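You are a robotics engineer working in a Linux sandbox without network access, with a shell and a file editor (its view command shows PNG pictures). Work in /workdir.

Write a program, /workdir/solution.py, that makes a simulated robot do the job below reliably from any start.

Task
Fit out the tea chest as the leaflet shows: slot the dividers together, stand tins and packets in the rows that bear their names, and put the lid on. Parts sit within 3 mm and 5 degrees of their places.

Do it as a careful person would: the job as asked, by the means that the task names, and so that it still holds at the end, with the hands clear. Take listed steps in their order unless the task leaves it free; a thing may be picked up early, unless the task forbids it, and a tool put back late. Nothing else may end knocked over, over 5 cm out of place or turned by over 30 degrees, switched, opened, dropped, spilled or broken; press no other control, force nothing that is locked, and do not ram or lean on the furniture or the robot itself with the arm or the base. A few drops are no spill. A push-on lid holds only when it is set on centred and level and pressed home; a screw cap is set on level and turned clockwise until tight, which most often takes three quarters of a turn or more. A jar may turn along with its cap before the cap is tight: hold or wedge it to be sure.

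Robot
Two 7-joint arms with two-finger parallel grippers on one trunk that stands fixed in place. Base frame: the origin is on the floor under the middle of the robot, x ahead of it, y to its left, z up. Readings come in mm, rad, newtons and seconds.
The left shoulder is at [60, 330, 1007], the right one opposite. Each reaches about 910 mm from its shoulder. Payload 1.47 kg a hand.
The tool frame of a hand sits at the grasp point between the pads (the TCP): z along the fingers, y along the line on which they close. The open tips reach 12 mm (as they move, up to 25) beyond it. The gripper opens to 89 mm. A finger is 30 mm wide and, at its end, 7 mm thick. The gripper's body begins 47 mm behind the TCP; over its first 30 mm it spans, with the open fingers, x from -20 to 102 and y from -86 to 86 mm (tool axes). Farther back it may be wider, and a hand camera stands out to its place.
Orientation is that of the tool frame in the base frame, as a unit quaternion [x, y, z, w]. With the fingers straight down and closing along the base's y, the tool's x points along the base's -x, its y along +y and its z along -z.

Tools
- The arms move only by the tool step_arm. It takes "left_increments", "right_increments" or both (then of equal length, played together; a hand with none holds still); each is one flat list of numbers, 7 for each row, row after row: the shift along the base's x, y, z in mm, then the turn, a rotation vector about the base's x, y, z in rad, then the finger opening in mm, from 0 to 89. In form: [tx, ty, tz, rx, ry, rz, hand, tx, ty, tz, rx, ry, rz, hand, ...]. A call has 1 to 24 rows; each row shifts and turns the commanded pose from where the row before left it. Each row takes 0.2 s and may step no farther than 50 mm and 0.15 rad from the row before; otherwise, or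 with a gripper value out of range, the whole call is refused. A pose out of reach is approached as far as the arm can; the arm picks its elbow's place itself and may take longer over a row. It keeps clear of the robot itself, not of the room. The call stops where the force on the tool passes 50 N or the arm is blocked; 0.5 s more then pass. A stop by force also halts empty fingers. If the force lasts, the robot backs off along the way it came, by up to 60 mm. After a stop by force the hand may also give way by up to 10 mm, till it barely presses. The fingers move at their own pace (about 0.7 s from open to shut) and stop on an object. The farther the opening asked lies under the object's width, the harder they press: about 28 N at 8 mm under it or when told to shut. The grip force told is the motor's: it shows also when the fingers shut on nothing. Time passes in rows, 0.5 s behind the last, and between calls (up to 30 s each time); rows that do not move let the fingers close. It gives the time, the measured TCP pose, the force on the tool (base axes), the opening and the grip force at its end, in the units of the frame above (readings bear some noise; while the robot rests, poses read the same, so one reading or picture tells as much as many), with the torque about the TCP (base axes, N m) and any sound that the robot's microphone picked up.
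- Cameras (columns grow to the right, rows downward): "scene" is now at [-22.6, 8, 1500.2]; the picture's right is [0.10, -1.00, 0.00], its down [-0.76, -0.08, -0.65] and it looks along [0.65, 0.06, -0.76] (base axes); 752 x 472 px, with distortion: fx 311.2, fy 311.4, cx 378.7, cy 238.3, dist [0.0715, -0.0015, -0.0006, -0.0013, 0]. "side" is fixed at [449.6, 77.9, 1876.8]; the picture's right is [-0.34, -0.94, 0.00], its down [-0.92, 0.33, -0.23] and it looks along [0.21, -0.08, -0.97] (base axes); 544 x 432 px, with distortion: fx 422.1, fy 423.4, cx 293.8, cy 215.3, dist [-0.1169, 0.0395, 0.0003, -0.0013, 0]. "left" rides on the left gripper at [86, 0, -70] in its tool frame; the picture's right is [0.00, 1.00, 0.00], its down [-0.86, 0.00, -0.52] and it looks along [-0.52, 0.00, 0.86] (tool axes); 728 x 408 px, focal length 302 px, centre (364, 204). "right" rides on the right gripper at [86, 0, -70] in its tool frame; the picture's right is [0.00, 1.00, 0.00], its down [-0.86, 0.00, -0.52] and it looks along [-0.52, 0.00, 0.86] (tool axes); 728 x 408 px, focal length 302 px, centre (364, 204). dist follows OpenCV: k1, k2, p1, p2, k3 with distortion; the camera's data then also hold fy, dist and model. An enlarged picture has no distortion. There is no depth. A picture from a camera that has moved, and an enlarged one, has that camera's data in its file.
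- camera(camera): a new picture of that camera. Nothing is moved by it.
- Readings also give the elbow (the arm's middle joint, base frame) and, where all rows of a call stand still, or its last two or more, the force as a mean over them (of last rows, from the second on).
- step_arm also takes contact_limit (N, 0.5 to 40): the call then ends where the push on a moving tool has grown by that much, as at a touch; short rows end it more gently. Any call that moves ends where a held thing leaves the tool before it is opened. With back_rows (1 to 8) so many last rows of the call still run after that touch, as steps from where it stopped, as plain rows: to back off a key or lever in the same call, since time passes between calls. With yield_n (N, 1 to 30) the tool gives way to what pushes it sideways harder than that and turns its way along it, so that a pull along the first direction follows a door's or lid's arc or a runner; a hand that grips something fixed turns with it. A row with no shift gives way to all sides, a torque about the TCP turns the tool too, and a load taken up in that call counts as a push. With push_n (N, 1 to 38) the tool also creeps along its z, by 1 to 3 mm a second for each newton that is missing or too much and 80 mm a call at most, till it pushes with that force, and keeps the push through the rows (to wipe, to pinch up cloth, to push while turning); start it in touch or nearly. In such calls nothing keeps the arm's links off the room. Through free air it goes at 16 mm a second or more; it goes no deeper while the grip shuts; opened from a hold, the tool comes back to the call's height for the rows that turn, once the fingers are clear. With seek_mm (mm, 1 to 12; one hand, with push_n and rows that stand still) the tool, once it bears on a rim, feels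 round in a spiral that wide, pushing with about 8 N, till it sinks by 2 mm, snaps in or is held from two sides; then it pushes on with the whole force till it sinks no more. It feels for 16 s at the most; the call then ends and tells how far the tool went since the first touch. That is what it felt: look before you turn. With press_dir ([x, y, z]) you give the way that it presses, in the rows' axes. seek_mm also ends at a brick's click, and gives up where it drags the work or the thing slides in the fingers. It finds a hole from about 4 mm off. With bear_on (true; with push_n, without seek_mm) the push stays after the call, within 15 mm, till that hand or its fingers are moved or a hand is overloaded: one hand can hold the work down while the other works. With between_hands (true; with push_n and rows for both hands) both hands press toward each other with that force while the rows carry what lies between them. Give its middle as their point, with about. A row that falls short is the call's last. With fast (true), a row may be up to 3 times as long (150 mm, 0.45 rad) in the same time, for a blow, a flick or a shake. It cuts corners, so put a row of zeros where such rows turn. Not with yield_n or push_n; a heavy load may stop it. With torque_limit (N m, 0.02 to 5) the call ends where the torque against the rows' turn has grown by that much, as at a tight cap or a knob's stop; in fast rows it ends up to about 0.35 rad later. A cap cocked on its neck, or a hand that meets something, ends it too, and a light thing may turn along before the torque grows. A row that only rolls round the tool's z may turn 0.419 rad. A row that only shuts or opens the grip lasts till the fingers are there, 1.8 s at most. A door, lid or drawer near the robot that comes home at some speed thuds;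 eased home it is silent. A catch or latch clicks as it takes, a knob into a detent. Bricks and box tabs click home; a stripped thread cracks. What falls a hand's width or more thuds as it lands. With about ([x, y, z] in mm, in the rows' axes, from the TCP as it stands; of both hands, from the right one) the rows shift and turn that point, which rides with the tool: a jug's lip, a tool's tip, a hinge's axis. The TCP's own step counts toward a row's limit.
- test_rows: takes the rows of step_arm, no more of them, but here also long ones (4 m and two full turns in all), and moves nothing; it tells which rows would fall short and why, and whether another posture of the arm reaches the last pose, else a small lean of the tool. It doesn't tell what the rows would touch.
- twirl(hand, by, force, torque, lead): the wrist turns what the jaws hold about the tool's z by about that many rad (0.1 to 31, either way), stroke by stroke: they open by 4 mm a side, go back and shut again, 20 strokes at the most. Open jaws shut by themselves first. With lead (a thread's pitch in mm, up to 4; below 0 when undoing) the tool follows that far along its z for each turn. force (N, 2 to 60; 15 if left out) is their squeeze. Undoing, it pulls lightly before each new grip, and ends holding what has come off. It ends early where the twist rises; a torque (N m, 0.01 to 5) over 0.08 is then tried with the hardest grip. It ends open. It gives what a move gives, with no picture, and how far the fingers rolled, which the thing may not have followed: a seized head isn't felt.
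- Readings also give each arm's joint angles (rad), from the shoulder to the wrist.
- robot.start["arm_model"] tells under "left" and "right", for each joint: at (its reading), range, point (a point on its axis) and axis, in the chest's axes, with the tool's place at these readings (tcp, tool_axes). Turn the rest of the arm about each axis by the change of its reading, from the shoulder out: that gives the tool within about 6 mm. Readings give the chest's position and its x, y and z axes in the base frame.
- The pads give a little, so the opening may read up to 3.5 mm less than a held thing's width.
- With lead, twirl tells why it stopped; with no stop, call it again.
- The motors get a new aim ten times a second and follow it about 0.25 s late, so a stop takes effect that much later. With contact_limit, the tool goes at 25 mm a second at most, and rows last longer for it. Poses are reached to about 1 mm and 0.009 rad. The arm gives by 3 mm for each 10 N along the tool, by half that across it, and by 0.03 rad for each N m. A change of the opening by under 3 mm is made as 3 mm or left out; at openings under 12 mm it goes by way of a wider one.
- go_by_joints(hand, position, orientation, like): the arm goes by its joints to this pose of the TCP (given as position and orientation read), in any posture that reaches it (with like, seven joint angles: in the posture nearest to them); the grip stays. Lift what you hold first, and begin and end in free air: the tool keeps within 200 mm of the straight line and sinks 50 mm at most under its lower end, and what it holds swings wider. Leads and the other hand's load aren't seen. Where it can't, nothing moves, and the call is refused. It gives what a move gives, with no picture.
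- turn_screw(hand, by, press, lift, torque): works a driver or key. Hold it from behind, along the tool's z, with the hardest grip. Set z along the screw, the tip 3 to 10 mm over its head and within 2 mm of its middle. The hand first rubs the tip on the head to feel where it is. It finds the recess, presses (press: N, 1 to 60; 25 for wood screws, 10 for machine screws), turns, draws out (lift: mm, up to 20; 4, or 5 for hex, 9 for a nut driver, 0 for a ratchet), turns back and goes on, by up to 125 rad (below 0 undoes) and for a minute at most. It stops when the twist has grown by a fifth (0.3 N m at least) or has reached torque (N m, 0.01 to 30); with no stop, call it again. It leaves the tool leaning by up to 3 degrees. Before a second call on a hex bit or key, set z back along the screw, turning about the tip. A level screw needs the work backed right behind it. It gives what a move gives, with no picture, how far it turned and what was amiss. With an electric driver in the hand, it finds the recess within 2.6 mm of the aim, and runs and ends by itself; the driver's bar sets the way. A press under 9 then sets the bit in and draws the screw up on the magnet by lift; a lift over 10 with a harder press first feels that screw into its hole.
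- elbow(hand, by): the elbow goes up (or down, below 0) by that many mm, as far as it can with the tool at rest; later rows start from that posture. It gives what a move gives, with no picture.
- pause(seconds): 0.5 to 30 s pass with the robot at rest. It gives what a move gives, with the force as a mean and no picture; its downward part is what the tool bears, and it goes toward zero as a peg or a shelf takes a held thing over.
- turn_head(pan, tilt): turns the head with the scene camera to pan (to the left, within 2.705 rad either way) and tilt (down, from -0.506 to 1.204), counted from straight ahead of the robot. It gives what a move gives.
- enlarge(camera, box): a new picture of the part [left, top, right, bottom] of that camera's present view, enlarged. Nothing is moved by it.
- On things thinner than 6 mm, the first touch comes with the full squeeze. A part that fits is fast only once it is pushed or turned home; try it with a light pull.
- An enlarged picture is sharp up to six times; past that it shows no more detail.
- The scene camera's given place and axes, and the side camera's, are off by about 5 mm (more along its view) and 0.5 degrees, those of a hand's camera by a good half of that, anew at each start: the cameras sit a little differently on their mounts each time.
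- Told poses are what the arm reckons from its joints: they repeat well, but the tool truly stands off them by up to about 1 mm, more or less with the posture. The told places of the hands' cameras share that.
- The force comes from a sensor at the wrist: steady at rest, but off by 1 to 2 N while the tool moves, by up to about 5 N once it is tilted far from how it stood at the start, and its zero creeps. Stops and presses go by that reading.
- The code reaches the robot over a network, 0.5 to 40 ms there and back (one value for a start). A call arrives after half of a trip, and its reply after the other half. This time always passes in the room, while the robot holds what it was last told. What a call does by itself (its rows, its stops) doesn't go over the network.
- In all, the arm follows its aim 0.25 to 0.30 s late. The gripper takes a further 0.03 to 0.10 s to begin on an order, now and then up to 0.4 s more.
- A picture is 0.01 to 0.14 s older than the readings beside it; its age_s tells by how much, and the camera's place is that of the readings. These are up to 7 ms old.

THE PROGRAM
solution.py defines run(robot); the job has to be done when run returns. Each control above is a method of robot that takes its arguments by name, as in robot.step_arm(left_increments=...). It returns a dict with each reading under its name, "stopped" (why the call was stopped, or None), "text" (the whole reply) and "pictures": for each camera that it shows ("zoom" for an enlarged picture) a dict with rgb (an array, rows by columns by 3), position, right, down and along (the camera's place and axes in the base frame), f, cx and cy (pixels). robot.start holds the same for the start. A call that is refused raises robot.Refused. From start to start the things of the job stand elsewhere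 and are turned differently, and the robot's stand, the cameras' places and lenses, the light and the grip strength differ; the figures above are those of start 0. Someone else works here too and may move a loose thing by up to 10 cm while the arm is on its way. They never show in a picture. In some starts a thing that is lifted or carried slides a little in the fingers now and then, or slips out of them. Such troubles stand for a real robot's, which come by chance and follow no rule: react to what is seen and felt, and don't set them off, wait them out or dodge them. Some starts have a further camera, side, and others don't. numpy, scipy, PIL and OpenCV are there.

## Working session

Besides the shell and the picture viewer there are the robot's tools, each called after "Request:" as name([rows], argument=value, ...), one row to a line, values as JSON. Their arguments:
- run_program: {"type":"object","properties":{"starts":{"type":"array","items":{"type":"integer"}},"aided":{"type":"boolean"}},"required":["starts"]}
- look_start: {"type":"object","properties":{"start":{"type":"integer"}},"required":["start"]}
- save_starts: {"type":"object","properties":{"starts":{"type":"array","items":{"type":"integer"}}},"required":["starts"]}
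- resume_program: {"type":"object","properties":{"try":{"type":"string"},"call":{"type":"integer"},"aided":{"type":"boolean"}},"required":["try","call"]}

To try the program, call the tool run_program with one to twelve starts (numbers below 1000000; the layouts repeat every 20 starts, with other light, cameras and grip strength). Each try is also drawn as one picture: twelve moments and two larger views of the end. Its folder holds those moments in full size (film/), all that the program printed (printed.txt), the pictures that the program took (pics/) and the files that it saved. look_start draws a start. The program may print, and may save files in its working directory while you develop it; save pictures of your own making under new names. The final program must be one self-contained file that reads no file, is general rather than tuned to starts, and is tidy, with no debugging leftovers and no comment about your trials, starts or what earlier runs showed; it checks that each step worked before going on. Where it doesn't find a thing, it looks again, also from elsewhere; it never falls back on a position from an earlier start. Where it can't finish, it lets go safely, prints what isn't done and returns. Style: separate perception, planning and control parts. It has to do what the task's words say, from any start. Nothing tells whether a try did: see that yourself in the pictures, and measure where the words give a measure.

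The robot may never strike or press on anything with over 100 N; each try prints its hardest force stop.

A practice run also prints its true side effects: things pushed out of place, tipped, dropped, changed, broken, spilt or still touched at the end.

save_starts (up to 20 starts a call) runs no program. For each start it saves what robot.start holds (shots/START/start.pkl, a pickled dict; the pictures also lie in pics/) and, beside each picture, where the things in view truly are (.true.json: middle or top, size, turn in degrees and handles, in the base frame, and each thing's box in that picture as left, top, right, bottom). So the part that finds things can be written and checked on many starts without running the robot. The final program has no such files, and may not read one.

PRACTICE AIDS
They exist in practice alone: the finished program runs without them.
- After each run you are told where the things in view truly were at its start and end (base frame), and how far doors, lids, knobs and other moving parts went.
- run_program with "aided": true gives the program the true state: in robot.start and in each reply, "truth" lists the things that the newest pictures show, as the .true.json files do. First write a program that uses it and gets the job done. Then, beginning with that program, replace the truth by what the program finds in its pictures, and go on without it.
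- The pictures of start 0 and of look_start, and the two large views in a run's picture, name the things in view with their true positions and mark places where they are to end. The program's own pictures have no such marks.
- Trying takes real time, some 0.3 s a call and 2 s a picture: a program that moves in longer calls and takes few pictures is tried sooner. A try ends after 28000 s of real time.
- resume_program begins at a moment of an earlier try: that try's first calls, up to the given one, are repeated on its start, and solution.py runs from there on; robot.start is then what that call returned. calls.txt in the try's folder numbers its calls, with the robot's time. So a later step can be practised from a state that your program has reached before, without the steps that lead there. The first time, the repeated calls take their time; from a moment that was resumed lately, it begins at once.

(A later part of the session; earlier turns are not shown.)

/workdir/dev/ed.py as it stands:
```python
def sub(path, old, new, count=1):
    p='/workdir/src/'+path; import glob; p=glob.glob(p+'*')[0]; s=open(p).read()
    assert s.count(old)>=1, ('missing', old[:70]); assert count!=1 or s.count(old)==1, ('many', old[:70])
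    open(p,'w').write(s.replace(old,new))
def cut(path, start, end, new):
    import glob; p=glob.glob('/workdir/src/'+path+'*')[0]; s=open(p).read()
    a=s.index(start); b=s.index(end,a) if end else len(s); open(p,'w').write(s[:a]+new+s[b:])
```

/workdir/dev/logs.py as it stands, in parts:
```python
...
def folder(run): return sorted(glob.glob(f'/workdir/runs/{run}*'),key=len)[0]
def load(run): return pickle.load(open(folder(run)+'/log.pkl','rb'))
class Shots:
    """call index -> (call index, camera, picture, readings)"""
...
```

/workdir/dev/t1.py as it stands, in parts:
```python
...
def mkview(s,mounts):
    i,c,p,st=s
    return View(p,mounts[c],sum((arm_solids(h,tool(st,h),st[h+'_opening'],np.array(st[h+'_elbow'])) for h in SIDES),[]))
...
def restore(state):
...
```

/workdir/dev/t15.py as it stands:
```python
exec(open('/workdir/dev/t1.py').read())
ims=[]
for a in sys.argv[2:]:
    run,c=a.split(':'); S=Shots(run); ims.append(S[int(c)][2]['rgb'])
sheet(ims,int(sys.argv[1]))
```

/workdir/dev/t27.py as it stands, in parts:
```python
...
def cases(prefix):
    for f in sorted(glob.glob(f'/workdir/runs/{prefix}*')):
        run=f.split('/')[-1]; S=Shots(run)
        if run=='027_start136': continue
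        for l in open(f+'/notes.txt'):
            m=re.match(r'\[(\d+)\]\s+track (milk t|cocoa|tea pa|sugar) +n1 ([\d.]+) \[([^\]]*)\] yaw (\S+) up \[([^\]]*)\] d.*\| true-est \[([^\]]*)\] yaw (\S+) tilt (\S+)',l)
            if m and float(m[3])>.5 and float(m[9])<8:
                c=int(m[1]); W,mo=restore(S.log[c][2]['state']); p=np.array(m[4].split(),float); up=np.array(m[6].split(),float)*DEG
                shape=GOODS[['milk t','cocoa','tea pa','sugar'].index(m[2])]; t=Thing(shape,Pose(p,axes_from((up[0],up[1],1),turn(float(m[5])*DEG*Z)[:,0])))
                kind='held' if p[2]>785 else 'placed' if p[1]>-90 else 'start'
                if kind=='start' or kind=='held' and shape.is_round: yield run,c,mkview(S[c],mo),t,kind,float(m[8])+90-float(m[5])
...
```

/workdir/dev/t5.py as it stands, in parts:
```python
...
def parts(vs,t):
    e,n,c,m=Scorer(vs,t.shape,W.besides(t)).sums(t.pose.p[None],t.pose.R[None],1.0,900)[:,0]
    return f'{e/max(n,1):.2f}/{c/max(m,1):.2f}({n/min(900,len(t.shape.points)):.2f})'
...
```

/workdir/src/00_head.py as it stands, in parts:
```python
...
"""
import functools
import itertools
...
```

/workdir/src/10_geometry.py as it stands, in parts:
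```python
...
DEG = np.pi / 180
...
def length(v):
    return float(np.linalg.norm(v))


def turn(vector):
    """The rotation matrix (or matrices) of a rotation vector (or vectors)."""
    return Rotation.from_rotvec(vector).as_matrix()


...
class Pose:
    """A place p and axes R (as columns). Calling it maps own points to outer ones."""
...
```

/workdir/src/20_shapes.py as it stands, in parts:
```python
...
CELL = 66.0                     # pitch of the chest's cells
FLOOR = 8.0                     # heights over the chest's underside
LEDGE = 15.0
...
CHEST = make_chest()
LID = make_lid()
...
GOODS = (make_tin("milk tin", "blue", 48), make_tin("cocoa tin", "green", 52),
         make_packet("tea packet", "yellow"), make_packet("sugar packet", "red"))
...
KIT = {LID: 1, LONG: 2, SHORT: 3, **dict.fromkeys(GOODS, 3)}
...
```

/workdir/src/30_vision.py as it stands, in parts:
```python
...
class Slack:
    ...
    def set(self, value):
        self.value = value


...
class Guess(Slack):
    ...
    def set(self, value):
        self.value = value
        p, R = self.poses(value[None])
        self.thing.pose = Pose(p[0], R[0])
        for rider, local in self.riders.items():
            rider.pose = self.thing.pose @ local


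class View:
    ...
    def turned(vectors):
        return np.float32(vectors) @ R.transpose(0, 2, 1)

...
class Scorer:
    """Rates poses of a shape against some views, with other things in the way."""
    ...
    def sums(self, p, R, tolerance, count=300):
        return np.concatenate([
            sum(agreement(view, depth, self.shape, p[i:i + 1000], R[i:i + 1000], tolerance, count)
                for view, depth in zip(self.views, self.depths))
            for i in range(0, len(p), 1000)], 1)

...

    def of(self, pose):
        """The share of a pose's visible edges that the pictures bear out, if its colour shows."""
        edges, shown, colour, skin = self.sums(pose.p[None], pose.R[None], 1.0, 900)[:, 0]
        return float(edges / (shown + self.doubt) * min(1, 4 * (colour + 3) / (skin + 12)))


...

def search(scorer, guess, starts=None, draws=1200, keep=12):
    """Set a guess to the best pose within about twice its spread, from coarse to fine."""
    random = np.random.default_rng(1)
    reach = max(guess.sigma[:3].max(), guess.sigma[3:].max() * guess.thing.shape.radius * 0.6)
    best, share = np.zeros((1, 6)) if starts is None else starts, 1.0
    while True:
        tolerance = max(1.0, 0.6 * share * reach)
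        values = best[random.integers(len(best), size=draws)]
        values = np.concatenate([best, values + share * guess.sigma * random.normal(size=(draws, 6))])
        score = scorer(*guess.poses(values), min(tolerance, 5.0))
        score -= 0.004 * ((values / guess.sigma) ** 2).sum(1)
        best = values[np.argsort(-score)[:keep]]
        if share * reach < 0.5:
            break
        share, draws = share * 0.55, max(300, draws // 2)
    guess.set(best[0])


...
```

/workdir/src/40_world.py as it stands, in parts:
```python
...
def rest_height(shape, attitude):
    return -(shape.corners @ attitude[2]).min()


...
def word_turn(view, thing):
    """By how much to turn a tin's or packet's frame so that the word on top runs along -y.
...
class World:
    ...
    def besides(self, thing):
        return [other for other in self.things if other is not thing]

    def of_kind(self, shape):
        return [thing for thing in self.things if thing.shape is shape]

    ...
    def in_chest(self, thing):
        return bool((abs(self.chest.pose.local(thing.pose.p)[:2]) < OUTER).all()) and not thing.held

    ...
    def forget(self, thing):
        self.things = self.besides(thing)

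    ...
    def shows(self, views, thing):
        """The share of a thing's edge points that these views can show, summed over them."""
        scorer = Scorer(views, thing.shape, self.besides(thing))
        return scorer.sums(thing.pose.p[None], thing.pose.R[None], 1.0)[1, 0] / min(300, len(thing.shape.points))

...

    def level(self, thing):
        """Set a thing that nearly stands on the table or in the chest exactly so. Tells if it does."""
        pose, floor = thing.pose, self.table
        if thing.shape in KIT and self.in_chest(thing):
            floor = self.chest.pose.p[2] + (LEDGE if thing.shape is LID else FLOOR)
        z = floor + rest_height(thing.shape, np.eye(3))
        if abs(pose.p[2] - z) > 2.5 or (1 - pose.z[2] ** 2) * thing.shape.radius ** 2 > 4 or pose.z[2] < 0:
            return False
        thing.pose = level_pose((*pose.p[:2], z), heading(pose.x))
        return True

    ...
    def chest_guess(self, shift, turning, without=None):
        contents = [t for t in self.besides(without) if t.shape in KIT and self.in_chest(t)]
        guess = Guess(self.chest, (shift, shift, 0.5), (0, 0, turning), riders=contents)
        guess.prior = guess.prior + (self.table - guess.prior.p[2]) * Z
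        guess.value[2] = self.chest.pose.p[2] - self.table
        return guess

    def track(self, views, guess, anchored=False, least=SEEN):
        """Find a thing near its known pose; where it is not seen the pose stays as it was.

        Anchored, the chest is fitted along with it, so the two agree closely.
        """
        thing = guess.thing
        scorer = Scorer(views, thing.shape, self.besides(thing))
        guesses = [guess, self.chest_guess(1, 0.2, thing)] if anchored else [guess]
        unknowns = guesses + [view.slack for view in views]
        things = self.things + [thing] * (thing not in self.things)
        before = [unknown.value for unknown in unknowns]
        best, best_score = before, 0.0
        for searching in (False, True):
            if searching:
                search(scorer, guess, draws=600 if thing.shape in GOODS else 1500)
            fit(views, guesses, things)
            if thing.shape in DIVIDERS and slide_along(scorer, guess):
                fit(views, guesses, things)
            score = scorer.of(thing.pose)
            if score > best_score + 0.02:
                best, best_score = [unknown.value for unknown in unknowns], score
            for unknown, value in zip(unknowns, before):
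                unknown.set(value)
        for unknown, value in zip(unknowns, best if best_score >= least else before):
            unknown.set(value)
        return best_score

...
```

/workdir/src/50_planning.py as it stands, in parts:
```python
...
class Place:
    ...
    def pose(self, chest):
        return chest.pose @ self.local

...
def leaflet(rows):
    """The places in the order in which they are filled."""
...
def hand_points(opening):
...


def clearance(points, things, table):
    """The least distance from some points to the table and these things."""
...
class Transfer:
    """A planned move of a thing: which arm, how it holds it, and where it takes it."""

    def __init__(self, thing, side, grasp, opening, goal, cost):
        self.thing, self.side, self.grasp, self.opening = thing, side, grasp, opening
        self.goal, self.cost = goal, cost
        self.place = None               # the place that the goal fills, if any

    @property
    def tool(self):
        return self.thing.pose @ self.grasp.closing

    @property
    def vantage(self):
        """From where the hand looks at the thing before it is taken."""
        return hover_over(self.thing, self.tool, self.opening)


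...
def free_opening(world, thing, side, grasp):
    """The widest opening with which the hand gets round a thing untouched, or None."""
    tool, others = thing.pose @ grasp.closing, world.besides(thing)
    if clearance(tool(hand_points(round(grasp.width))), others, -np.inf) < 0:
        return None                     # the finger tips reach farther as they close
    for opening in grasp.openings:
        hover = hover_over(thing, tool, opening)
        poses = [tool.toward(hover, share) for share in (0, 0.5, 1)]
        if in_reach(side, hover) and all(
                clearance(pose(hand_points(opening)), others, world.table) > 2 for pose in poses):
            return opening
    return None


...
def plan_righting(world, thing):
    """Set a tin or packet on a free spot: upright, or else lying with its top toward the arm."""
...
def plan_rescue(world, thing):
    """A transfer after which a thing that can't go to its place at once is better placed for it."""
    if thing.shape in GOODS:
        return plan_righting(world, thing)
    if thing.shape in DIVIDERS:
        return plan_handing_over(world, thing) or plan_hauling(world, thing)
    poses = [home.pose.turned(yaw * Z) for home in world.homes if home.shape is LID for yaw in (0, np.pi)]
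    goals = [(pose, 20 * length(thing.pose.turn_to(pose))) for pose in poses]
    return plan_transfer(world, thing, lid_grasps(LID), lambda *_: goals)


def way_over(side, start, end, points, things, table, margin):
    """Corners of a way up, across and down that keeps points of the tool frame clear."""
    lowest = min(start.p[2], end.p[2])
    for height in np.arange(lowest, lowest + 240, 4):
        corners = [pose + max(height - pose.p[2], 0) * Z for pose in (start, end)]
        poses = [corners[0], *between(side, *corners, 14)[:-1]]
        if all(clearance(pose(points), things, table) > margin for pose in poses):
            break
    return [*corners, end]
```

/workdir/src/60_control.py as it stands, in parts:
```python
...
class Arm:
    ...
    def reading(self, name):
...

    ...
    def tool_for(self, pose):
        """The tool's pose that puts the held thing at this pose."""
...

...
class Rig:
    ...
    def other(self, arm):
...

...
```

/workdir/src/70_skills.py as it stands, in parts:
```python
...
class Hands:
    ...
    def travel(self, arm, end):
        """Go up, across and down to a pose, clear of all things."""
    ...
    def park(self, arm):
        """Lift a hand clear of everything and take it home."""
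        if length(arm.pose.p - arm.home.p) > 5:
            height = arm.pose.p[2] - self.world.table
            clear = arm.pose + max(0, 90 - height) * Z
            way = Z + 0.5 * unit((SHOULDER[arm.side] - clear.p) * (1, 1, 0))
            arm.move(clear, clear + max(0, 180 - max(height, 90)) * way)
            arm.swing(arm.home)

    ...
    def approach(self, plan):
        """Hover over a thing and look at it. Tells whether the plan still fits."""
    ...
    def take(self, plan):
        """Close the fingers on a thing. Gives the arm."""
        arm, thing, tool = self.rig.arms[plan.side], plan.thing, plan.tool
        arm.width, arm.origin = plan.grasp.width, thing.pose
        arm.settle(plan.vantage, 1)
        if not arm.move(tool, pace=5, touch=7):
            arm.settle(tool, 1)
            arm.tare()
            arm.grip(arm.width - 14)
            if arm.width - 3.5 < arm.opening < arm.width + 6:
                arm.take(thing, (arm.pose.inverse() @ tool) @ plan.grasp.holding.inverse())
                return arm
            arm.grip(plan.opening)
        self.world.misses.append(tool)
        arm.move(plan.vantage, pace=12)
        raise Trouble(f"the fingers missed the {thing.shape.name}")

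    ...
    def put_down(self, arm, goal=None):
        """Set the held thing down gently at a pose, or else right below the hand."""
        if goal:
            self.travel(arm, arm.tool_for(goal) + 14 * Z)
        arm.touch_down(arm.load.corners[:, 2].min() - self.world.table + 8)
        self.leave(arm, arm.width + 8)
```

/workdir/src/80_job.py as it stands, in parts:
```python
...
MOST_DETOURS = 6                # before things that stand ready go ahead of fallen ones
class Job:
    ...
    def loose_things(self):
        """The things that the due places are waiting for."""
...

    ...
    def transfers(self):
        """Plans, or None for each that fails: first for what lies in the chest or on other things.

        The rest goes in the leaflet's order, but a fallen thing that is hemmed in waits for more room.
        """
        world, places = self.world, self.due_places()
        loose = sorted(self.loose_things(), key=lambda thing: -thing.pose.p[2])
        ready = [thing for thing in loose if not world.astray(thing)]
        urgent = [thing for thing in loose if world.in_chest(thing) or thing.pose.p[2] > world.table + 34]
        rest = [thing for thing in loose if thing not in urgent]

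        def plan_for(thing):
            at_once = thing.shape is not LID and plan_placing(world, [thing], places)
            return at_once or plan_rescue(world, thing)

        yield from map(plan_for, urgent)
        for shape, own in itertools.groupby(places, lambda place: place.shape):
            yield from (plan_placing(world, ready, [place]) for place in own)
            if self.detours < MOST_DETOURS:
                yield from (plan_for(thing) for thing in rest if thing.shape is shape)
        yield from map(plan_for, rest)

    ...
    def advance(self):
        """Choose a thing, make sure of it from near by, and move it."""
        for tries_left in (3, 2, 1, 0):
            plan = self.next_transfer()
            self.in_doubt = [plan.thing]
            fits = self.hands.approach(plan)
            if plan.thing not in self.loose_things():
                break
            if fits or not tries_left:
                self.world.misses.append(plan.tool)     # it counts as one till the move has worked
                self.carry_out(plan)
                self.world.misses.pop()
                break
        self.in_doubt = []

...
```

```bash
cd /workdir; python3 - <<'E'
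import sys; sys.path.insert(0,'dev')
from ed import *
sub('70','''            if arm.width - 3.5 < arm.opening < arm.width + 6:''','''            if -3.5 < arm.opening - arm.width < (2.5 if thing.shape in GOODS else 6):''')
sub('70','''        if goal:
            self.travel(arm, arm.tool_for(goal) + 14 * Z)
''','''        if goal:
            if arm.bent_back and arm.load.shape in GOODS:
                self.park(arm)
            self.travel(arm, arm.tool_for(goal) + 14 * Z)
''')
sub('70','''            height = arm.pose.p[2] - self.world.table
''','''            height = arm.pose.p[2] - self.world.table - 25 * bool(arm.load)
''')
sub('60','''    @property
    def solids(self):''','''    @property
    def bent_back(self):
        """Whether the wrist is bent past straight, from where only a move by joints is sure to lead on."""
        return self.reading("joint angles")[5] < -0.3

    @property
    def solids(self):''')
sub('50','''    if clearance(tool(hand_points(round(grasp.width))), others, -np.inf) < 0:
        return None                     # the finger tips reach farther as they close
    for opening in grasp.openings:
''','''    fixed = [other for other in others if other.seated or other.shape is CHEST]
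    if any(clearance(tool(hand_points(round(grasp.width) + gap)), fixed, -np.inf) < 2 for gap in (0, 5)):
        return None                     # the finger tips reach farther as they close
    for opening in grasp.openings:
''')
sub('65','''        if thing.shape in GOODS:
            thing.pose = thing.pose.turned((word_turn(views[0], thing) or 0) * thing.pose.z)
''','''        if thing.shape in GOODS:
            sunk = world.floor_under(thing) - thing.pose(thing.shape.points)[:, 2].min() - 0.7
            thing.pose = thing.pose.turned((word_turn(views[0], thing) or 0) * thing.pose.z) + max(sunk, 0) * Z
''')
sub('40','''        pose, floor = thing.pose, self.table
        if thing.shape in KIT and self.in_chest(thing):
            floor = self.chest.pose.p[2] + (LEDGE if thing.shape is LID else FLOOR)
        z = floor + rest_height(thing.shape, np.eye(3))
''','''        pose, z = thing.pose, self.floor_under(thing) + rest_height(thing.shape, np.eye(3))
''')
sub('40','''    def level(self, thing):''','''    def floor_under(self, thing):
        if thing.shape in KIT and self.in_chest(thing):
            return self.chest.pose.p[2] + (LEDGE if thing.shape is LID else FLOOR)
        return self.table

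    def level(self, thing):''')
E
grep "TROUBLE\|DROPPED\|FOUND\|PLAN" runs/028_start136/notes.txt | sed 's/true-est//; s/  */ /g' | cut -c1-190 | grep -B3 -A3 "cocoa" | head -40; cat dev/t24.py
```

```text
[339] DROPPED milk tin row 11 of 20 [ 704.6 -263.8 825.9]
[339] TROUBLE dropped on purpose
[356] FOUND milk tin [ 711.2 -347.7 751.9] yaw -108.9 up [-71.1 18.9] Z 0.00 | [ 0.8 -1.3 -0.9] yaw -109.0 tilt 90
[356] PLAN cocoa tin [ 769.4 -235.3 754. ] yaw 0.0 up [0. 0.] right cost 15 w 47.0 op 64 toolz [ 35.8 0. -93.4] -> place [734.5 73.7 762. ] yaw 0.1 up [0. 0.] cpu 157
[363] DROPPED cocoa tin row 8 of 16 [746.1 -69.1 829.7]
[363] TROUBLE dropped on purpose
[380] FOUND cocoa tin [ 756.1 -133. 761. ] yaw 0.0 up [ 0.2 -21.6] | [ 0.9 -1. 0. ] yaw -91.0 tilt 22
[380] PLAN cocoa tin [ 599.1 -235.6 754. ] yaw -0.0 up [0. 0.] right cost 15 w 47.0 op 64 toolz [ 35.8 -0. -93.4] -> place [734.5 73.8 762. ] yaw 0.1 up [0. 0.] cpu 178
[386] DROPPED cocoa tin row 10 of 20 [671.9 -58.2 845.7]
[386] TROUBLE dropped on purpose
[403] FOUND tea packet [ 689.7 -185. 753. ] yaw 26.8 up [0. 0.] | [ 0.3 -1. 0. ] yaw -63.0 tilt 0
[415] PLAN cocoa tin [ 683.3 -391.4 754. ] yaw -0.0 up [0. 0.] right cost 21 w 47.0 op 64 toolz [ 31. 17.9 -93.4] -> place [734.5 73.8 762. ] yaw 0.1 up [0. 0.] cpu 222
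[421] TROUBLE the cocoa tin slipped out of the fingers
[438] FOUND cocoa tin [ 657. -483.2 743.4] yaw 18.2 up [ 18.2 -71.7] Z -0.03 | [-1. 0.2 0.6] yaw 17.0 tilt 90
[450] PLAN milk tin [ 711.2 -347.7 751.9] yaw -108.9 up [-71.1 18.9] Z 0.00 right cost 44 w 47.0 op 58 toolz [ 70.6 -11.2 -69.9] -> rescue [ 598.9 -159.5 752. ] yaw 160.0 up [0. 0.] cpu 247
[457] DROPPED milk tin row 11 of 24 [ 637.8 -253.6 847.1]
[457] TROUBLE dropped on purpose
--
[540] FOUND milk tin [ 596.1 -131.5 759.3] yaw 0.0 up [ 0.1 -22.7] | [ 0.9 -0.5 -0.3] yaw -28.0 tilt 23
[552] PLAN milk tin [ 596.1 -131.5 759.3] yaw 0.0 up [ 0.1 -22.7] right cost 2 w 47.0 op 64 toolz [ 10.3 38.4 -91.8] -> place [602.3 139.4 759.9] yaw 0.1 up [0. 0.] cpu 285
[554] PLAN milk tin [ 596.5 -131.4 759. ] yaw 57.5 up [ -0.4 -22.7] right cost 4 w 47.0 op 64 toolz [ 5.9 46.7 -88.2] -> place [602.3 139.4 759.9] yaw 0.1 up [0. 0.] cpu 286
[568] PLAN cocoa tin [ 756.1 -133. 761. ] yaw 0.0 up [ 0.2 -21.6] right cost 1 w 47.0 op 64 toolz [ 10.2 36.6 -92.5] -> place [668.9 73.6 761.4] yaw 0.2 up [0. 0.] cpu 287
[583] PLAN cocoa tin [ 657.1 -483.2 743.4] yaw 18.2 up [ 18.2 -71.7] Z -0.03 right cost 158 w 52.0 op 69 toolz [-30.3 -7.1 -95.1] -> rescue [ 684.6 -311.5 751.5] yaw -90.0 up [-90. -0.] Z 0.
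[597] PLAN cocoa tin [ 682.1 -309.4 750.7] yaw -89.4 up [-89.4 -0.6] Z 0.00 right cost 44 w 47.0 op 64 toolz [ 70.7 -11.6 -69.8] -> rescue [ 598.9 -159.5 754. ] yaw 140.0 up [0. 0.] cpu 291
[611] PLAN cocoa tin [ 597.4 -160.3 754. ] yaw 140.0 up [0. 0.] right cost 24 w 47.0 op 64 toolz [-27.5 23. -93.4] -> place [734.6 73.6 761.8] yaw 0.1 up [0. 0.] cpu 292
[613] PLAN cocoa tin [ 597.6 -160.4 754. ] yaw -104.1 up [0. 0.] right cost 23 w 47.0 op 64 toolz [ -8.7 -34.8 -93.4] -> place [734.6 73.6 761.8] yaw 0.1 up [0. 0.] cpu 293
[630] PLAN tea packet [ 769. -311. 753.] yaw -0.1 up [0. 0.] right cost 6 w 44.0 op 61 toolz [ 20.8 -0. -97.8] -> place [735. 7.6 760.8] yaw 0.1 up [0. 0.] cpu 294
[645] PLAN tea packet [ 598.9 -311.4 753. ] yaw 0.3 up [0. 0.] right cost 0 w 44.0 op 61 toolz [ 10.5 0.1 -99.5] -> place [668.7 7.4 761.1] yaw 0.2 up [0. 0.] cpu 296
[658] PLAN tea packet [ 689.7 -184.9 753. ] yaw 26.8 up [0. 0.] left cost 73 w 44.0 op 61 toolz [ 30.2 -59.7 -74.3] -> place [602.7 7.5 760.9] yaw 0.2 up [0. 0.] cpu 299
--
[716] FOUND sugar packet [ 608.1 -308.6 753. ] yaw 5.8 up [0. 0.] | [-0.1 -0.4 0. ] yaw -84.0 tilt 0
[728] PLAN sugar packet [ 608.1 -308.6 753. ] yaw 5.8 up [0. 0.] right cost 0 w 44.0 op 61 toolz [ 10.4 1.1 -99.5] -> place [668.8 -58.4 761. ] yaw 0.1 up [0. 0.] cpu 337
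[741] PLAN sugar packet [ 769.2 -387.1 753. ] yaw -0.2 up [0. 0.] right cost 0 w 44.0 op 61 toolz [ 10.5 -0. -99.5] -> place [602.7 -58.6 760.7] yaw 0.1 up [0. 0.] cpu 339
[757] TROUBLE no cocoa tin is at hand
[786] TROUBLE no cocoa tin is at hand
[813] TROUBLE no cocoa tin is at hand
[840] TROUBLE no cocoa tin is at hand
[867] TROUBLE no cocoa tin is at hand
[894] TROUBLE no cocoa tin is at hand
[921] TROUBLE no cocoa tin is at hand
# offline: can a lying tin or packet be righted among its neighbours?
exec(open('/workdir/dev/t1.py').read())
np.set_printoptions(precision=0)
log=load('026_start124'); st=next(l[2]['state'] for l in log if 'state' in l[2] and sum(t[4] for t in l[2]['state']['things'])==5)
rnd=np.random.default_rng(int(sys.argv[1])); res={}
for trial in range(int(sys.argv[2])):
    W,m=restore(st); k=trial%4; places=leaflet(W.rows)
    for t in [t for t in W.things if t.shape in GOODS[:k+1]]:
        place=next(p for p in places if p.shape is t.shape); places.remove(place); t.pose=place.pose(W.chest)
    t=W.of_kind(GOODS[k])[0]
    while True:
        R=turn(rnd.uniform(0,6.3)*Z)@turn(np.pi/2*X); t.pose=Pose((rnd.uniform(560,800),rnd.uniform(-330,-120),W.table+t.shape.half[0]),R)
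        if clearance(t.pose(t.shape.points),W.besides(t),0)>0 and not W.overlaps(t): break
    steps='';t0=time.time()
    for i in range(4):
        plan=plan_righting(W,t)
        if not plan: steps+='x'; break
        t.pose=plan.goal; steps+='U' if t.pose.z[2]>.9 else 'l'
        if steps[-1]=='U': break
    res.setdefault(k,[]).append(steps)
for k,v in res.items(): print(GOODS[k].name,' '.join(v))
```

```bash
cd /workdir; grep "TROUBLE\|DROPPED\|FOUND\|PLAN\|SURVEYED" runs/028_start141/notes.txt | sed 's/true-est//; s/  */ /g' | cut -c1-170 | awk -F'[][]' '$2>440' | head -60
```

```text
[454] PLAN cocoa tin [ 685.7 -388.7 754.2] yaw 0.0 up [0. 0.] right cost 0 w 47.0 op 64 toolz [ 10.5 0. -99.5] -> place [604.2 73.4 762.7] yaw 0.1 up [-0. -0.] cpu 130
[461] DROPPED cocoa tin row 9 of 25 [ 653.3 -218.6 843.5]
[461] TROUBLE dropped on purpose
[478] FOUND cocoa tin [ 631.1 -223.9 753. ] yaw -89.8 up [-89.7 -0.2] Z 0.00 | [ 0.9 -0.1 -1. ] yaw -90.0 tilt 90
[478] SURVEYED missing [] cpu 148
[478] PLAN cocoa tin [ 631.1 -223.9 753. ] yaw -89.8 up [-89.7 -0.2] Z 0.00 right cost 33 w 47.0 op 64 toolz [ 80.7 -9.9 -58.3] -> rescue [ 599.9 -236.7 754.2] yaw -10.0 
[491] PLAN cocoa tin [ 600.8 -235.3 754.2] yaw -10.0 up [0. 0.] right cost 1 w 47.0 op 64 toolz [ 10.3 -1.8 -99.5] -> place [603.3 72.5 762.3] yaw 0.2 up [-0. -0.] cpu 15
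[493] PLAN cocoa tin [ 600.2 -234.6 754.2] yaw 71.4 up [0. 0.] right cost 5 w 47.0 op 64 toolz [ 3.3 9.9 -99.5] -> place [603.3 72.5 762.3] yaw 0.2 up [-0. -0.] cpu 150
[507] PLAN tea packet [ 684.1 -160.2 753.2] yaw -0.2 up [0. 0.] right cost 7 w 44.0 op 61 toolz [ 20.8 -0.1 -97.8] -> place [736.2 7.8 761.9] yaw 0.2 up [-0. -0.] cpu 152
[521] PLAN tea packet [ 599.7 -312.5 753.2] yaw 0.4 up [0. 0.] right cost 0 w 44.0 op 61 toolz [ 10.5 0.1 -99.5] -> place [669.8 7.2 761.4] yaw 0.1 up [-0. -0.] cpu 154
[536] PLAN tea packet [ 769.9 -311.9 753.2] yaw -0.0 up [0. 0.] right cost 0 w 44.0 op 61 toolz [ 10.5 -0. -99.5] -> place [604.3 7.3 761.8] yaw 0.1 up [-0. -0.] cpu 156
[543] DROPPED tea packet row 11 of 21 [ 669.7 -121.1 851.8]
[543] TROUBLE dropped on purpose
[560] FOUND tea packet [ 685.2 -150.7 753.2] yaw 0.3 up [0. 0.] | [-0.2 -0.3 -0.2] yaw -90.0 tilt 0
[560] SURVEYED missing [] cpu 192
[560] PLAN tea packet [ 685.2 -150.7 753.2] yaw 0.3 up [0. 0.] right cost 1 w 44.0 op 61 toolz [ 10.5 0.1 -99.5] -> place [603.5 6.5 761.3] yaw 0.2 up [-0. -0.] cpu 192
[566] DROPPED tea packet row 11 of 14 [602.5 6.9 852.1]
[566] TROUBLE dropped on purpose
[583] FOUND tea packet [609.3 5.3 768.3] yaw -179.0 up [-1.2 54.7] Z 0.58 | [-0.3 0.7 -0.3] yaw -89.0 tilt 54
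[583] SURVEYED missing [] cpu 225
[583] PLAN sugar packet [ 684.6 -236.2 753.2] yaw 0.1 up [0. 0.] right cost 0 w 44.0 op 61 toolz [ 10.5 0. -99.5] -> place [735.7 -59.1 761.2] yaw 0.2 up [-0. -0.] cpu 22
[597] PLAN sugar packet [ 600. -388.5 753.2] yaw 0.4 up [0. 0.] right cost 0 w 44.0 op 61 toolz [ 10.5 0.1 -99.5] -> place [669.6 -58.9 761.4] yaw 0.2 up [-0. -0.] cpu 23
[612] PLAN sugar packet [ 770.1 -387.9 753.2] yaw -0.2 up [0. 0.] right cost 18 w 44.0 op 61 toolz [ -0. -10.5 -99.5] -> place [604.1 -58.9 761.9] yaw 0.2 up [-0. -0.] cp
[619] DROPPED sugar packet row 5 of 21 [ 736.3 -321.4 851.9]
[619] TROUBLE dropped on purpose
[636] FOUND sugar packet [ 762.4 -360.2 753.2] yaw 0.4 up [0. 0.] | [-1.4 0.2 -0.2] yaw -90.0 tilt 0
[636] SURVEYED missing [] cpu 265
[636] PLAN sugar packet [ 762.4 -360.2 753.2] yaw 0.4 up [0. 0.] right cost 18 w 44.0 op 61 toolz [ 0.1 -10.5 -99.5] -> place [603.7 -59.6 761.2] yaw 0.2 up [-0. -0.] cpu
[651] TROUBLE no tea packet is at hand
[668] FOUND tea packet [609.5 5.3 768.4] yaw -179.1 up [-0.9 54.7] Z 0.58 | [ 0.5 0.7 -0.4] yaw -89.0 tilt 54
[668] SURVEYED missing [] cpu 307
[668] TROUBLE no tea packet is at hand
[683] FOUND tea packet [609.3 5.4 768.4] yaw -179.0 up [-1.1 54.7] Z 0.58 | [ 0.7 0.6 -0.4] yaw -89.0 tilt 54
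[683] SURVEYED missing [] cpu 342
[683] TROUBLE no tea packet is at hand
[710] FOUND tea packet [609.3 5.3 768.3] yaw -179.0 up [-1.1 54.9] Z 0.58 | [ 0.7 0.7 -0.3] yaw -89.0 tilt 54
[710] SURVEYED missing [] cpu 408
[710] TROUBLE no tea packet is at hand
[725] FOUND tea packet [609.4 5.4 768.3] yaw -179.0 up [-1.1 54.7] Z 0.58 | [ 0.6 0.6 -0.3] yaw -89.0 tilt 54
[725] SURVEYED missing [] cpu 447
[725] TROUBLE no tea packet is at hand
[740] FOUND tea packet [609.4 5.3 768.3] yaw -179.0 up [-1.1 54.7] Z 0.58 | [ 0.6 0.7 -0.3] yaw -89.0 tilt 54
[740] SURVEYED missing [] cpu 486
[740] TROUBLE no tea packet is at hand
[755] FOUND tea packet [609.4 5.4 768.3] yaw -179.0 up [-1.2 54.7] Z 0.58 | [ 0.6 0.6 -0.3] yaw -89.0 tilt 54
[755] SURVEYED missing [] cpu 527
[755] PLAN tea packet [609.4 5.4 768.3] yaw -179.0 up [-1.2 54.7] Z 0.58 right cost 24 w 44.0 op 55 toolz [ 1.2 -1.3 -100. ] -> rescue [ 599.7 -312.5 753.2] yaw 90.0 up [
[757] PLAN tea packet [609.4 6.2 769. ] yaw 0.9 up [-0.7 54.2] Z 0.58 right cost 23 w 44.0 op 55 toolz [ 0.1 -0.4 -100. ] -> rescue [ 599.7 -312.5 753.2] yaw -90.0 up [0.
[771] PLAN tea packet [ 600. -313.2 753.2] yaw -89.9 up [0. 0.] right cost 6 w 44.0 op 61 toolz [ 0. -10.5 -99.5] -> place [604. 7.7 761.6] yaw 0.1 up [-0. -0.] cpu 531
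[779] TROUBLE the chest is not where it was
[801] FOUND tea packet [ 602.7 -313.7 753.2] yaw 0.2 up [0. 0.] | [-0.7 0.7 -0.2] yaw 180.0 tilt 0
[801] SURVEYED missing [] cpu 567
[801] PLAN tea packet [ 602.7 -313.7 753.2] yaw 0.2 up [0. 0.] right cost 0 w 44.0 op 61 toolz [ 10.5 0. -99.5] -> place [603.6 6.5 761.2] yaw 0.2 up [-0. 0.] cpu 567
[803] PLAN tea packet [ 601.6 -312.7 753.2] yaw -90.2 up [0. 0.] right cost 18 w 44.0 op 61 toolz [ 10.5 -0. -99.5] -> place [603.6 6.5 761.2] yaw 0.2 up [-0. 0.] cpu 567
[824] SURVEYED missing [] cpu 573
[824] PLAN lid [767.6 352. 728.2] yaw -179.8 up [0. 0.] left cost 0 w 27.0 op 54 toolz [ 17.4 0.1 -98.5] -> place [669.5 39.7 743.2] yaw -179.8 up [-0. 0.] cpu 573
```

```bash
cd /workdir; ./nt 028_start141 771 781 | grep track; python3 dev/t15.py 1 028_start141:779; for r in runs/026_start1*; do grep "track chest  *n1" $r/notes.txt | awk '{print $5}' | sort -n | head -3 | tr '\n' ' '; echo; done;  grep -c "track chest  *n1" runs/028_start13[89]/notes.txt
```

```text
[773] track tea pa n1 0.85 [601.4 -312.9 753.3] yaw -90.4 up [0. 0.] d [1.3 0.2 0.1] [-0. 0. -0.6] | [-0.4 -1.1 -0.3] yaw 179.0 tilt 0
[779] track chest n1 0.49 [669.9 40.9 728.6] yaw 0.1 up [-0. -0.] d [0. 0. 0.5] [0. 0. 0.] 
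[779] track chest n1 0.49 [669.9 40.9 728.6] yaw 0.1 up [-0. -0.] d [0. 0. 0.5] [0. 0. 0.] 
0.49 0.49 0.59 
0.51 0.55 0.58 
0.52 0.56 0.65 
0.49 0.49 0.61 
0.51 0.53 0.57 
0.51 0.59 0.60 
0.43 0.43 0.49 
0.54 0.55 0.58 
0.54 0.59 0.60 
0.49 0.49 0.57 
runs/028_start138/notes.txt:43
runs/028_start139/notes.txt:57
```

View /workdir/v/a.png

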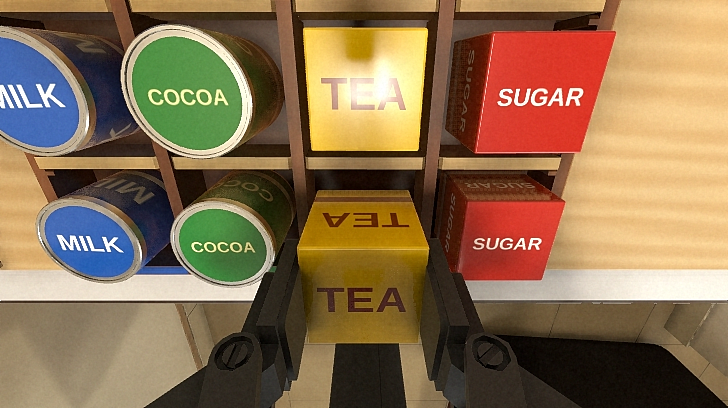

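```bash
cd /workdir; cat > /tmp/a.py <<'E'
import glob,re,collections
D=collections.defaultdict(list)
for f in sorted(glob.glob('/workdir/runs/026*/notes.txt')):
    k=-1; seen=set()
    for l in open(f):
        if 'FILLED' in l and 'misfit 0' in l: k+=1
        if 'PLAN' in l: name=l.split()[2]; n=0
        m=re.match(r'\[(\d+)\]\s+track chest +n1 ([\d.]+)',l)
        if m and m[1] not in seen: seen.add(m[1]); D[k+1,name,min(n,2)].append(float(m[2])); n+=1
for k,v in sorted(D.items()): print(k,len(v),min(v),sorted(v)[len(v)//2],end=' | ' if k[2]==0 else '\n')
E
python3 /tmp/a.py; sed -n 1,112p src/30_vision.py | sed -n '/^class Unknown/,/^class View/p'
```

```text
(0, 'long', 0) 10 0.83 0.86 | (0, 'long', 1) 10 0.84 0.86
(1, 'long', 0) 10 0.8 0.86 | (1, 'long', 1) 10 0.8 0.83
(2, 'short', 0) 10 0.64 0.76 | (2, 'short', 1) 10 0.65 0.73
(3, 'short', 0) 10 0.69 0.78 | (3, 'short', 1) 10 0.64 0.71
(4, 'short', 0) 10 0.68 0.71 | (4, 'short', 1) 10 0.62 0.7
(5, 'milk', 0) 10 0.62 0.68 | (5, 'milk', 1) 10 0.59 0.7
(6, 'milk', 0) 10 0.68 0.71 | (6, 'milk', 1) 10 0.66 0.71
(7, 'milk', 0) 10 0.67 0.77 | (7, 'milk', 1) 10 0.7 0.79
(7, 'milk', 2) 1 0.68 0.68
(8, 'cocoa', 0) 9 0.7 0.73 | (8, 'cocoa', 1) 9 0.66 0.75
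(8, 'milk', 0) 1 0.76 0.76 | (8, 'milk', 1) 1 0.78 0.78
(9, 'cocoa', 0) 10 0.58 0.68 | (9, 'cocoa', 1) 10 0.65 0.69
(10, 'cocoa', 0) 10 0.63 0.71 | (10, 'cocoa', 1) 10 0.67 0.72
(11, 'cocoa', 0) 1 0.73 0.73 | (11, 'cocoa', 1) 1 0.68 0.68
(11, 'tea', 0) 9 0.69 0.73 | (11, 'tea', 1) 9 0.65 0.74
(12, 'tea', 0) 10 0.62 0.7 | (12, 'tea', 1) 10 0.62 0.66
(13, 'tea', 0) 10 0.59 0.67 | (13, 'tea', 1) 10 0.63 0.7
(14, 'sugar', 0) 9 0.51 0.59 | (14, 'sugar', 1) 9 0.57 0.65
(14, 'tea', 0) 1 0.66 0.66 | (14, 'tea', 1) 1 0.67 0.67
(15, 'sugar', 0) 10 0.65 0.81 | (15, 'sugar', 1) 10 0.6 0.75
(16, 'sugar', 0) 10 0.72 0.81 | (16, 'sugar', 1) 10 0.72 0.79
(17, 'lid', 0) 9 0.43 0.51 | (17, 'lid', 1) 9 0.49 0.58
(17, 'lid', 2) 2 0.55 0.61
(17, 'sugar', 0) 1 0.78 0.78 | (17, 'sugar', 1) 1 0.72 0.72
(18, 'lid', 0) 1 0.54 0.54 | (18, 'lid', 1) 1 0.63 0.63
```

```bash
cd /workdir; cat > /tmp/a.py <<'E'
exec(open('/workdir/dev/t1.py').read())
import re,collections
D=collections.defaultdict(list)
for run in ('026_start124','026_start126','026_start127','026_start130','026_start131','028_start141'):
    S=Shots(run); k=-1; seen=set()
    for l in open(folder(run)+'/notes.txt'):
        if 'FILLED' in l and 'misfit 0' in l: k+=1
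        m=re.match(r'\[(\d+)\]\s+track chest +n1 ([\d.]+)',l)
        if m and m[1] not in seen and k>=10 and float(m[2])<.63:
            seen.add(m[1]); c=int(m[1]); W,mo=restore(S.log[c][2]['state']); v=[mkview(S[c],mo)]
            g=W.chest_guess(1.5,.5); s=W.track(v,g,least=0); out=f'{run[-3:]}:{c} k{k+1} {s:.2f}'
            for d in ((0,0),(3,0),(0,3),(6,6)):
                val=g.value.copy(); g.set(val+np.r_[d,0,0,0,0])
                su={t:Scorer(v,t.shape,W.besides(t)).sums(t.pose.p[None],t.pose.R[None],1.0,900)[:2,0] for t in (W.chest,*g.riders)}
                g.set(val)
                f=lambda ts:(lambda a:a[0]/(a[1]+6))(sum(su[t] for t in ts))
                out+=f' | {f([W.chest]):.2f} {f([t for t in su if t.shape not in GOODS]):.2f} {f(su):.2f}'
            print(out, int(su[W.chest][1]))
E
python3 /tmp/a.py
```

```text
124:392 k14 0.59 | 0.59 0.69 0.74 | 0.48 0.43 0.40 | 0.47 0.47 0.42 | 0.25 0.33 0.21 174
124:397 k14 0.61 | 0.61 0.67 0.72 | 0.52 0.45 0.41 | 0.40 0.39 0.41 | 0.27 0.28 0.20 194
124:439 k17 0.49 | 0.49 0.68 0.62 | 0.17 0.30 0.33 | 0.34 0.43 0.35 | 0.13 0.27 0.15 178
126:382 k12 0.62 | 0.62 0.65 0.67 | 0.43 0.27 0.35 | 0.35 0.44 0.40 | 0.30 0.32 0.22 193
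126:388 k12 0.62 | 0.63 0.66 0.67 | 0.31 0.29 0.36 | 0.42 0.44 0.43 | 0.25 0.29 0.21 220
126:407 k14 0.55 | 0.55 0.61 0.63 | 0.43 0.41 0.40 | 0.47 0.45 0.41 | 0.22 0.28 0.18 180
126:458 k17 0.51 | 0.51 0.68 0.63 | 0.17 0.31 0.33 | 0.38 0.44 0.37 | 0.14 0.28 0.15 171
127:494 k17 0.52 | 0.52 0.66 0.63 | 0.21 0.31 0.32 | 0.36 0.42 0.33 | 0.13 0.28 0.16 186
127:498 k17 0.56 | 0.56 0.71 0.64 | 0.23 0.27 0.32 | 0.41 0.47 0.34 | 0.17 0.35 0.16 114
130:426 k14 0.59 | 0.59 0.67 0.72 | 0.42 0.37 0.38 | 0.47 0.45 0.41 | 0.23 0.27 0.18 179
130:432 k14 0.60 | 0.60 0.65 0.71 | 0.46 0.40 0.40 | 0.41 0.39 0.42 | 0.35 0.30 0.20 200
130:475 k17 0.51 | 0.51 0.68 0.64 | 0.18 0.31 0.33 | 0.38 0.44 0.36 | 0.14 0.28 0.15 181
131:387 k14 0.51 | 0.51 0.59 0.64 | 0.31 0.32 0.37 | 0.40 0.41 0.38 | 0.28 0.32 0.20 220
131:393 k14 0.57 | 0.57 0.64 0.66 | 0.41 0.38 0.39 | 0.41 0.39 0.39 | 0.21 0.25 0.19 230
131:435 k17 0.43 | 0.42 0.60 0.56 | 0.21 0.30 0.29 | 0.30 0.40 0.32 | 0.11 0.23 0.13 201
131:439 k17 0.49 | 0.48 0.63 0.57 | 0.21 0.25 0.27 | 0.35 0.42 0.31 | 0.14 0.24 0.13 123
141:536 k12 0.62 | 0.62 0.72 0.76 | 0.37 0.33 0.41 | 0.40 0.47 0.45 | 0.33 0.36 0.24 201
141:779 k16 0.49 | 0.47 0.80 0.80 | 0.30 0.36 0.45 | 0.28 0.56 0.49 | 0.19 0.37 0.21 41
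141:833 k17 0.48 | 0.48 0.65 0.60 | 0.16 0.28 0.31 | 0.36 0.43 0.34 | 0.13 0.24 0.13 192
141:837 k17 0.50 | 0.50 0.67 0.60 | 0.24 0.28 0.31 | 0.36 0.41 0.32 | 0.16 0.26 0.14 121
```

```bash
cd /workdir; python3 - <<'E'
import sys; sys.path.insert(0,'dev')
from ed import *
sub('30','''    def of(self, pose):
        """The share of a pose's visible edges that the pictures bear out, if its colour shows."""
        edges, shown, colour, skin = self.sums(pose.p[None], pose.R[None], 1.0, 900)[:, 0]
''','''    def counts(self, pose):
        return self.sums(pose.p[None], pose.R[None], 1.0, 900)[:, 0]

    def of(self, pose, more_counts=0):
        """The share of a pose's visible edges that the pictures bear out, if its colour shows."""
        edges, shown, colour, skin = self.counts(pose) + more_counts
''')
sub('30','def search(scorer, guess, starts=None, draws=1200, keep=12):','def search(scorer, guess, draws, keep=12):')
sub('30','np.zeros((1, 6)) if starts is None else starts, 1.0','np.zeros((1, 6)), 1.0')
sub('40','''        guesses = [guess, self.chest_guess(1, 0.2, thing)] if anchored else [guess]
''','''        parts = {part: Scorer(views, part.shape, self.besides(part)) for part in guess.riders if part.seated}
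        guesses = [guess, self.chest_guess(1, 0.2, thing)] if anchored else [guess]
''')
sub('40','''            score = scorer.of(thing.pose)
            if score > best_score + 0.02:''','''            score = scorer.of(thing.pose, sum(own.counts(part.pose) for part, own in parts.items()))
            if score > best_score + 0.02:''')
sub('50','''def way_over(''','''def plan_making_room(world, thing):
    """Set aside a tin or packet in the chest that alone keeps the hand from a fallen thing."""
    for other in [t for t in world.besides(thing) if t.shape in GOODS and world.in_chest(t)]:
        without = copy.copy(world)
        without.forget(other)
        if length(other.pose.p - thing.pose.p) < 2 * CELL and plan_rescue(without, thing):
            return plan_righting(world, other)
    return None


def way_over(''')
sub('80','''        yield from map(plan_for, urgent)
''','''        yield from map(plan_for, urgent)
        yield from (plan_making_room(world, thing) for thing in urgent if self.detours < 2 * MOST_DETOURS)
''')
sub('80','''            self.in_doubt = [plan.thing]
            fits = self.hands.approach(plan)
            if plan.thing not in self.loose_things():
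                break
''','''            self.in_doubt, was_loose = [plan.thing], plan.thing in self.loose_things()
            fits = self.hands.approach(plan)
            if was_loose and plan.thing not in self.loose_things():
                break
''')
sub('00','import functools','import copy\nimport functools')
E
grep -n "search(" src/*.py; cat src/00_head.py; cat > dev/t28.py <<'E'
# offline: things fallen into cells - is there a plan?
exec(open('/workdir/dev/t1.py').read())
np.set_printoptions(precision=0)
log=load('026_start124'); st=next(l[2]['state'] for l in log if 'state' in l[2] and sum(t[4] for t in l[2]['state']['things'])==5)
rnd=np.random.default_rng(int(sys.argv[1])); res={}
for trial in range(int(sys.argv[2])):
    W,m=restore(st); n=int(rnd.integers(12)); places=leaflet(W.rows)[5:17]; goods=[t for s in GOODS for t in W.of_kind(s)]
    for t,p in zip(goods[:n],places): t.pose=p.pose(W.chest)
    t=goods[n]; cell=places[int(rnd.integers(n,12))].pose(W.chest); k=int(rnd.integers(4)); R0=turn(k*np.pi/2*Z)
    tilted=rnd.random()<.5; h=t.shape.half
    if tilted: a=rnd.uniform(45,58)*DEG; off=6*np.array([0,-1,0]); z=h[0]*np.sin(a)+h[2]*np.cos(a)
    else: a=np.pi/2; off=np.array([rnd.uniform(-1,1)*(29.5-h[0]),rnd.uniform(-1,1)*(29.5-h[2]),0]); z=h[0]
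    t.pose=Pose(np.r_[(cell.p+R0@off)[:2],W.table+FLOOR+z],R0@turn(a*X))
    t0=time.time(); plan=plan_righting(W,t); s=''
    if not plan: plan=plan_making_room(W,t); s='ROOM' if plan else 'NONE'
    print(n,t.shape.name[:4],cell.p[:2],'k',k,'tilted' if tilted else 'lying',s,plan and f'{plan.side} c{plan.cost:.0f} w{plan.grasp.width} op{plan.opening} tip {plan.tool(hand_points(round(plan.grasp.width)))[:,2].min()-W.table:.0f}',f'{time.time()-t0:.0f}s',flush=True)
E
python3 dev/t28.py 1 40 > /tmp/o1 & python3 dev/t28.py 2 40 > /tmp/o2; wait; cat /tmp/o1 /tmp/o2 | grep -c .; cat /tmp/o1 /tmp/o2 | grep "ROOM\|NONE"; cat /tmp/o1 | head -20
```

```text
src/30_vision.py:272:def search(scorer, guess, draws, keep=12):
src/40_world.py:144:        search(scorer, guess, draws=300)
src/40_world.py:232:            search(scorer, guess, draws=draws)
src/40_world.py:354:                search(scorer, guess, draws=600 if thing.shape in GOODS else 1500)
"""Fit out the tea chest: two long and three short dividers, twelve tins and packets, the lid.

Parts of this file: geometry, shapes, perception, planning, control, and the job itself.
Lengths are in mm, forces in N, angles in rad unless a name or a comment says degrees.
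"""
import copy
import functools
import itertools

import cv2
import numpy as np
from scipy.spatial.transform import Rotation

80
7 tea  [735. -61.] k 3 lying NONE None 2s
7 tea  [735. -61.] k 2 lying NONE None 1s
6 tea  [735. -61.] k 0 lying NONE None 1s
8 tea  [735. -61.] k 3 lying NONE None 2s
11 suga [603. -61.] k 2 lying ROOM right c7 w44.0 op55 tip 43 4s
5 coco [604.   5.] k 3 tilted  right c29 w47.0 op64 tip 39 2s
11 suga [603. -61.] k 0 tilted  right c13 w44.0 op55 tip 39 1s
3 coco [604.  71.] k 1 lying  right c171 w52.0 op69 tip 42 1s
10 suga [603. -61.] k 3 lying  right c157 w44.0 op50 tip 40 1s
3 coco [603. -61.] k 0 tilted  right c19 w47.0 op64 tip 36 2s
6 tea  [670.   5.] k 0 tilted  right c12 w44.0 op61 tip 39 1s
9 suga [735. -61.] k 3 lying  right c158 w44.0 op61 tip 38 1s
11 suga [603. -61.] k 1 tilted  right c10 w44.0 op55 tip 39 1s
5 coco [604.   5.] k 1 lying  right c171 w52.0 op69 tip 42 1s
1 milk [735. -61.] k 3 tilted  right c27 w47.0 op64 tip 40 1s
10 suga [669. -61.] k 1 lying  right c165 w50.0 op56 tip 40 1s
0 milk [735. -61.] k 1 lying  right c181 w48.0 op65 tip 39 0s
11 suga [603. -61.] k 3 tilted  right c14 w44.0 op55 tip 39 1s
0 milk [604.   5.] k 3 tilted  right c29 w47.0 op64 tip 38 1s
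9 suga [669. -61.] k 0 tilted  right c13 w44.0 op61 tip 39 1s
8 tea  [603. -61.] k 3 tilted  right c11 w44.0 op61 tip 40 0s
10 suga [603. -61.] k 0 lying  right c159 w44.0 op61 tip 40 1s
11 suga [603. -61.] k 1 tilted  right c7 w44.0 op55 tip 38 1s
10 suga [603. -61.] k 3 tilted  right c9 w44.0 op55 tip 39 0s
11 suga [603. -61.] k 1 tilted  right c7 w44.0 op55 tip 38 1s
```

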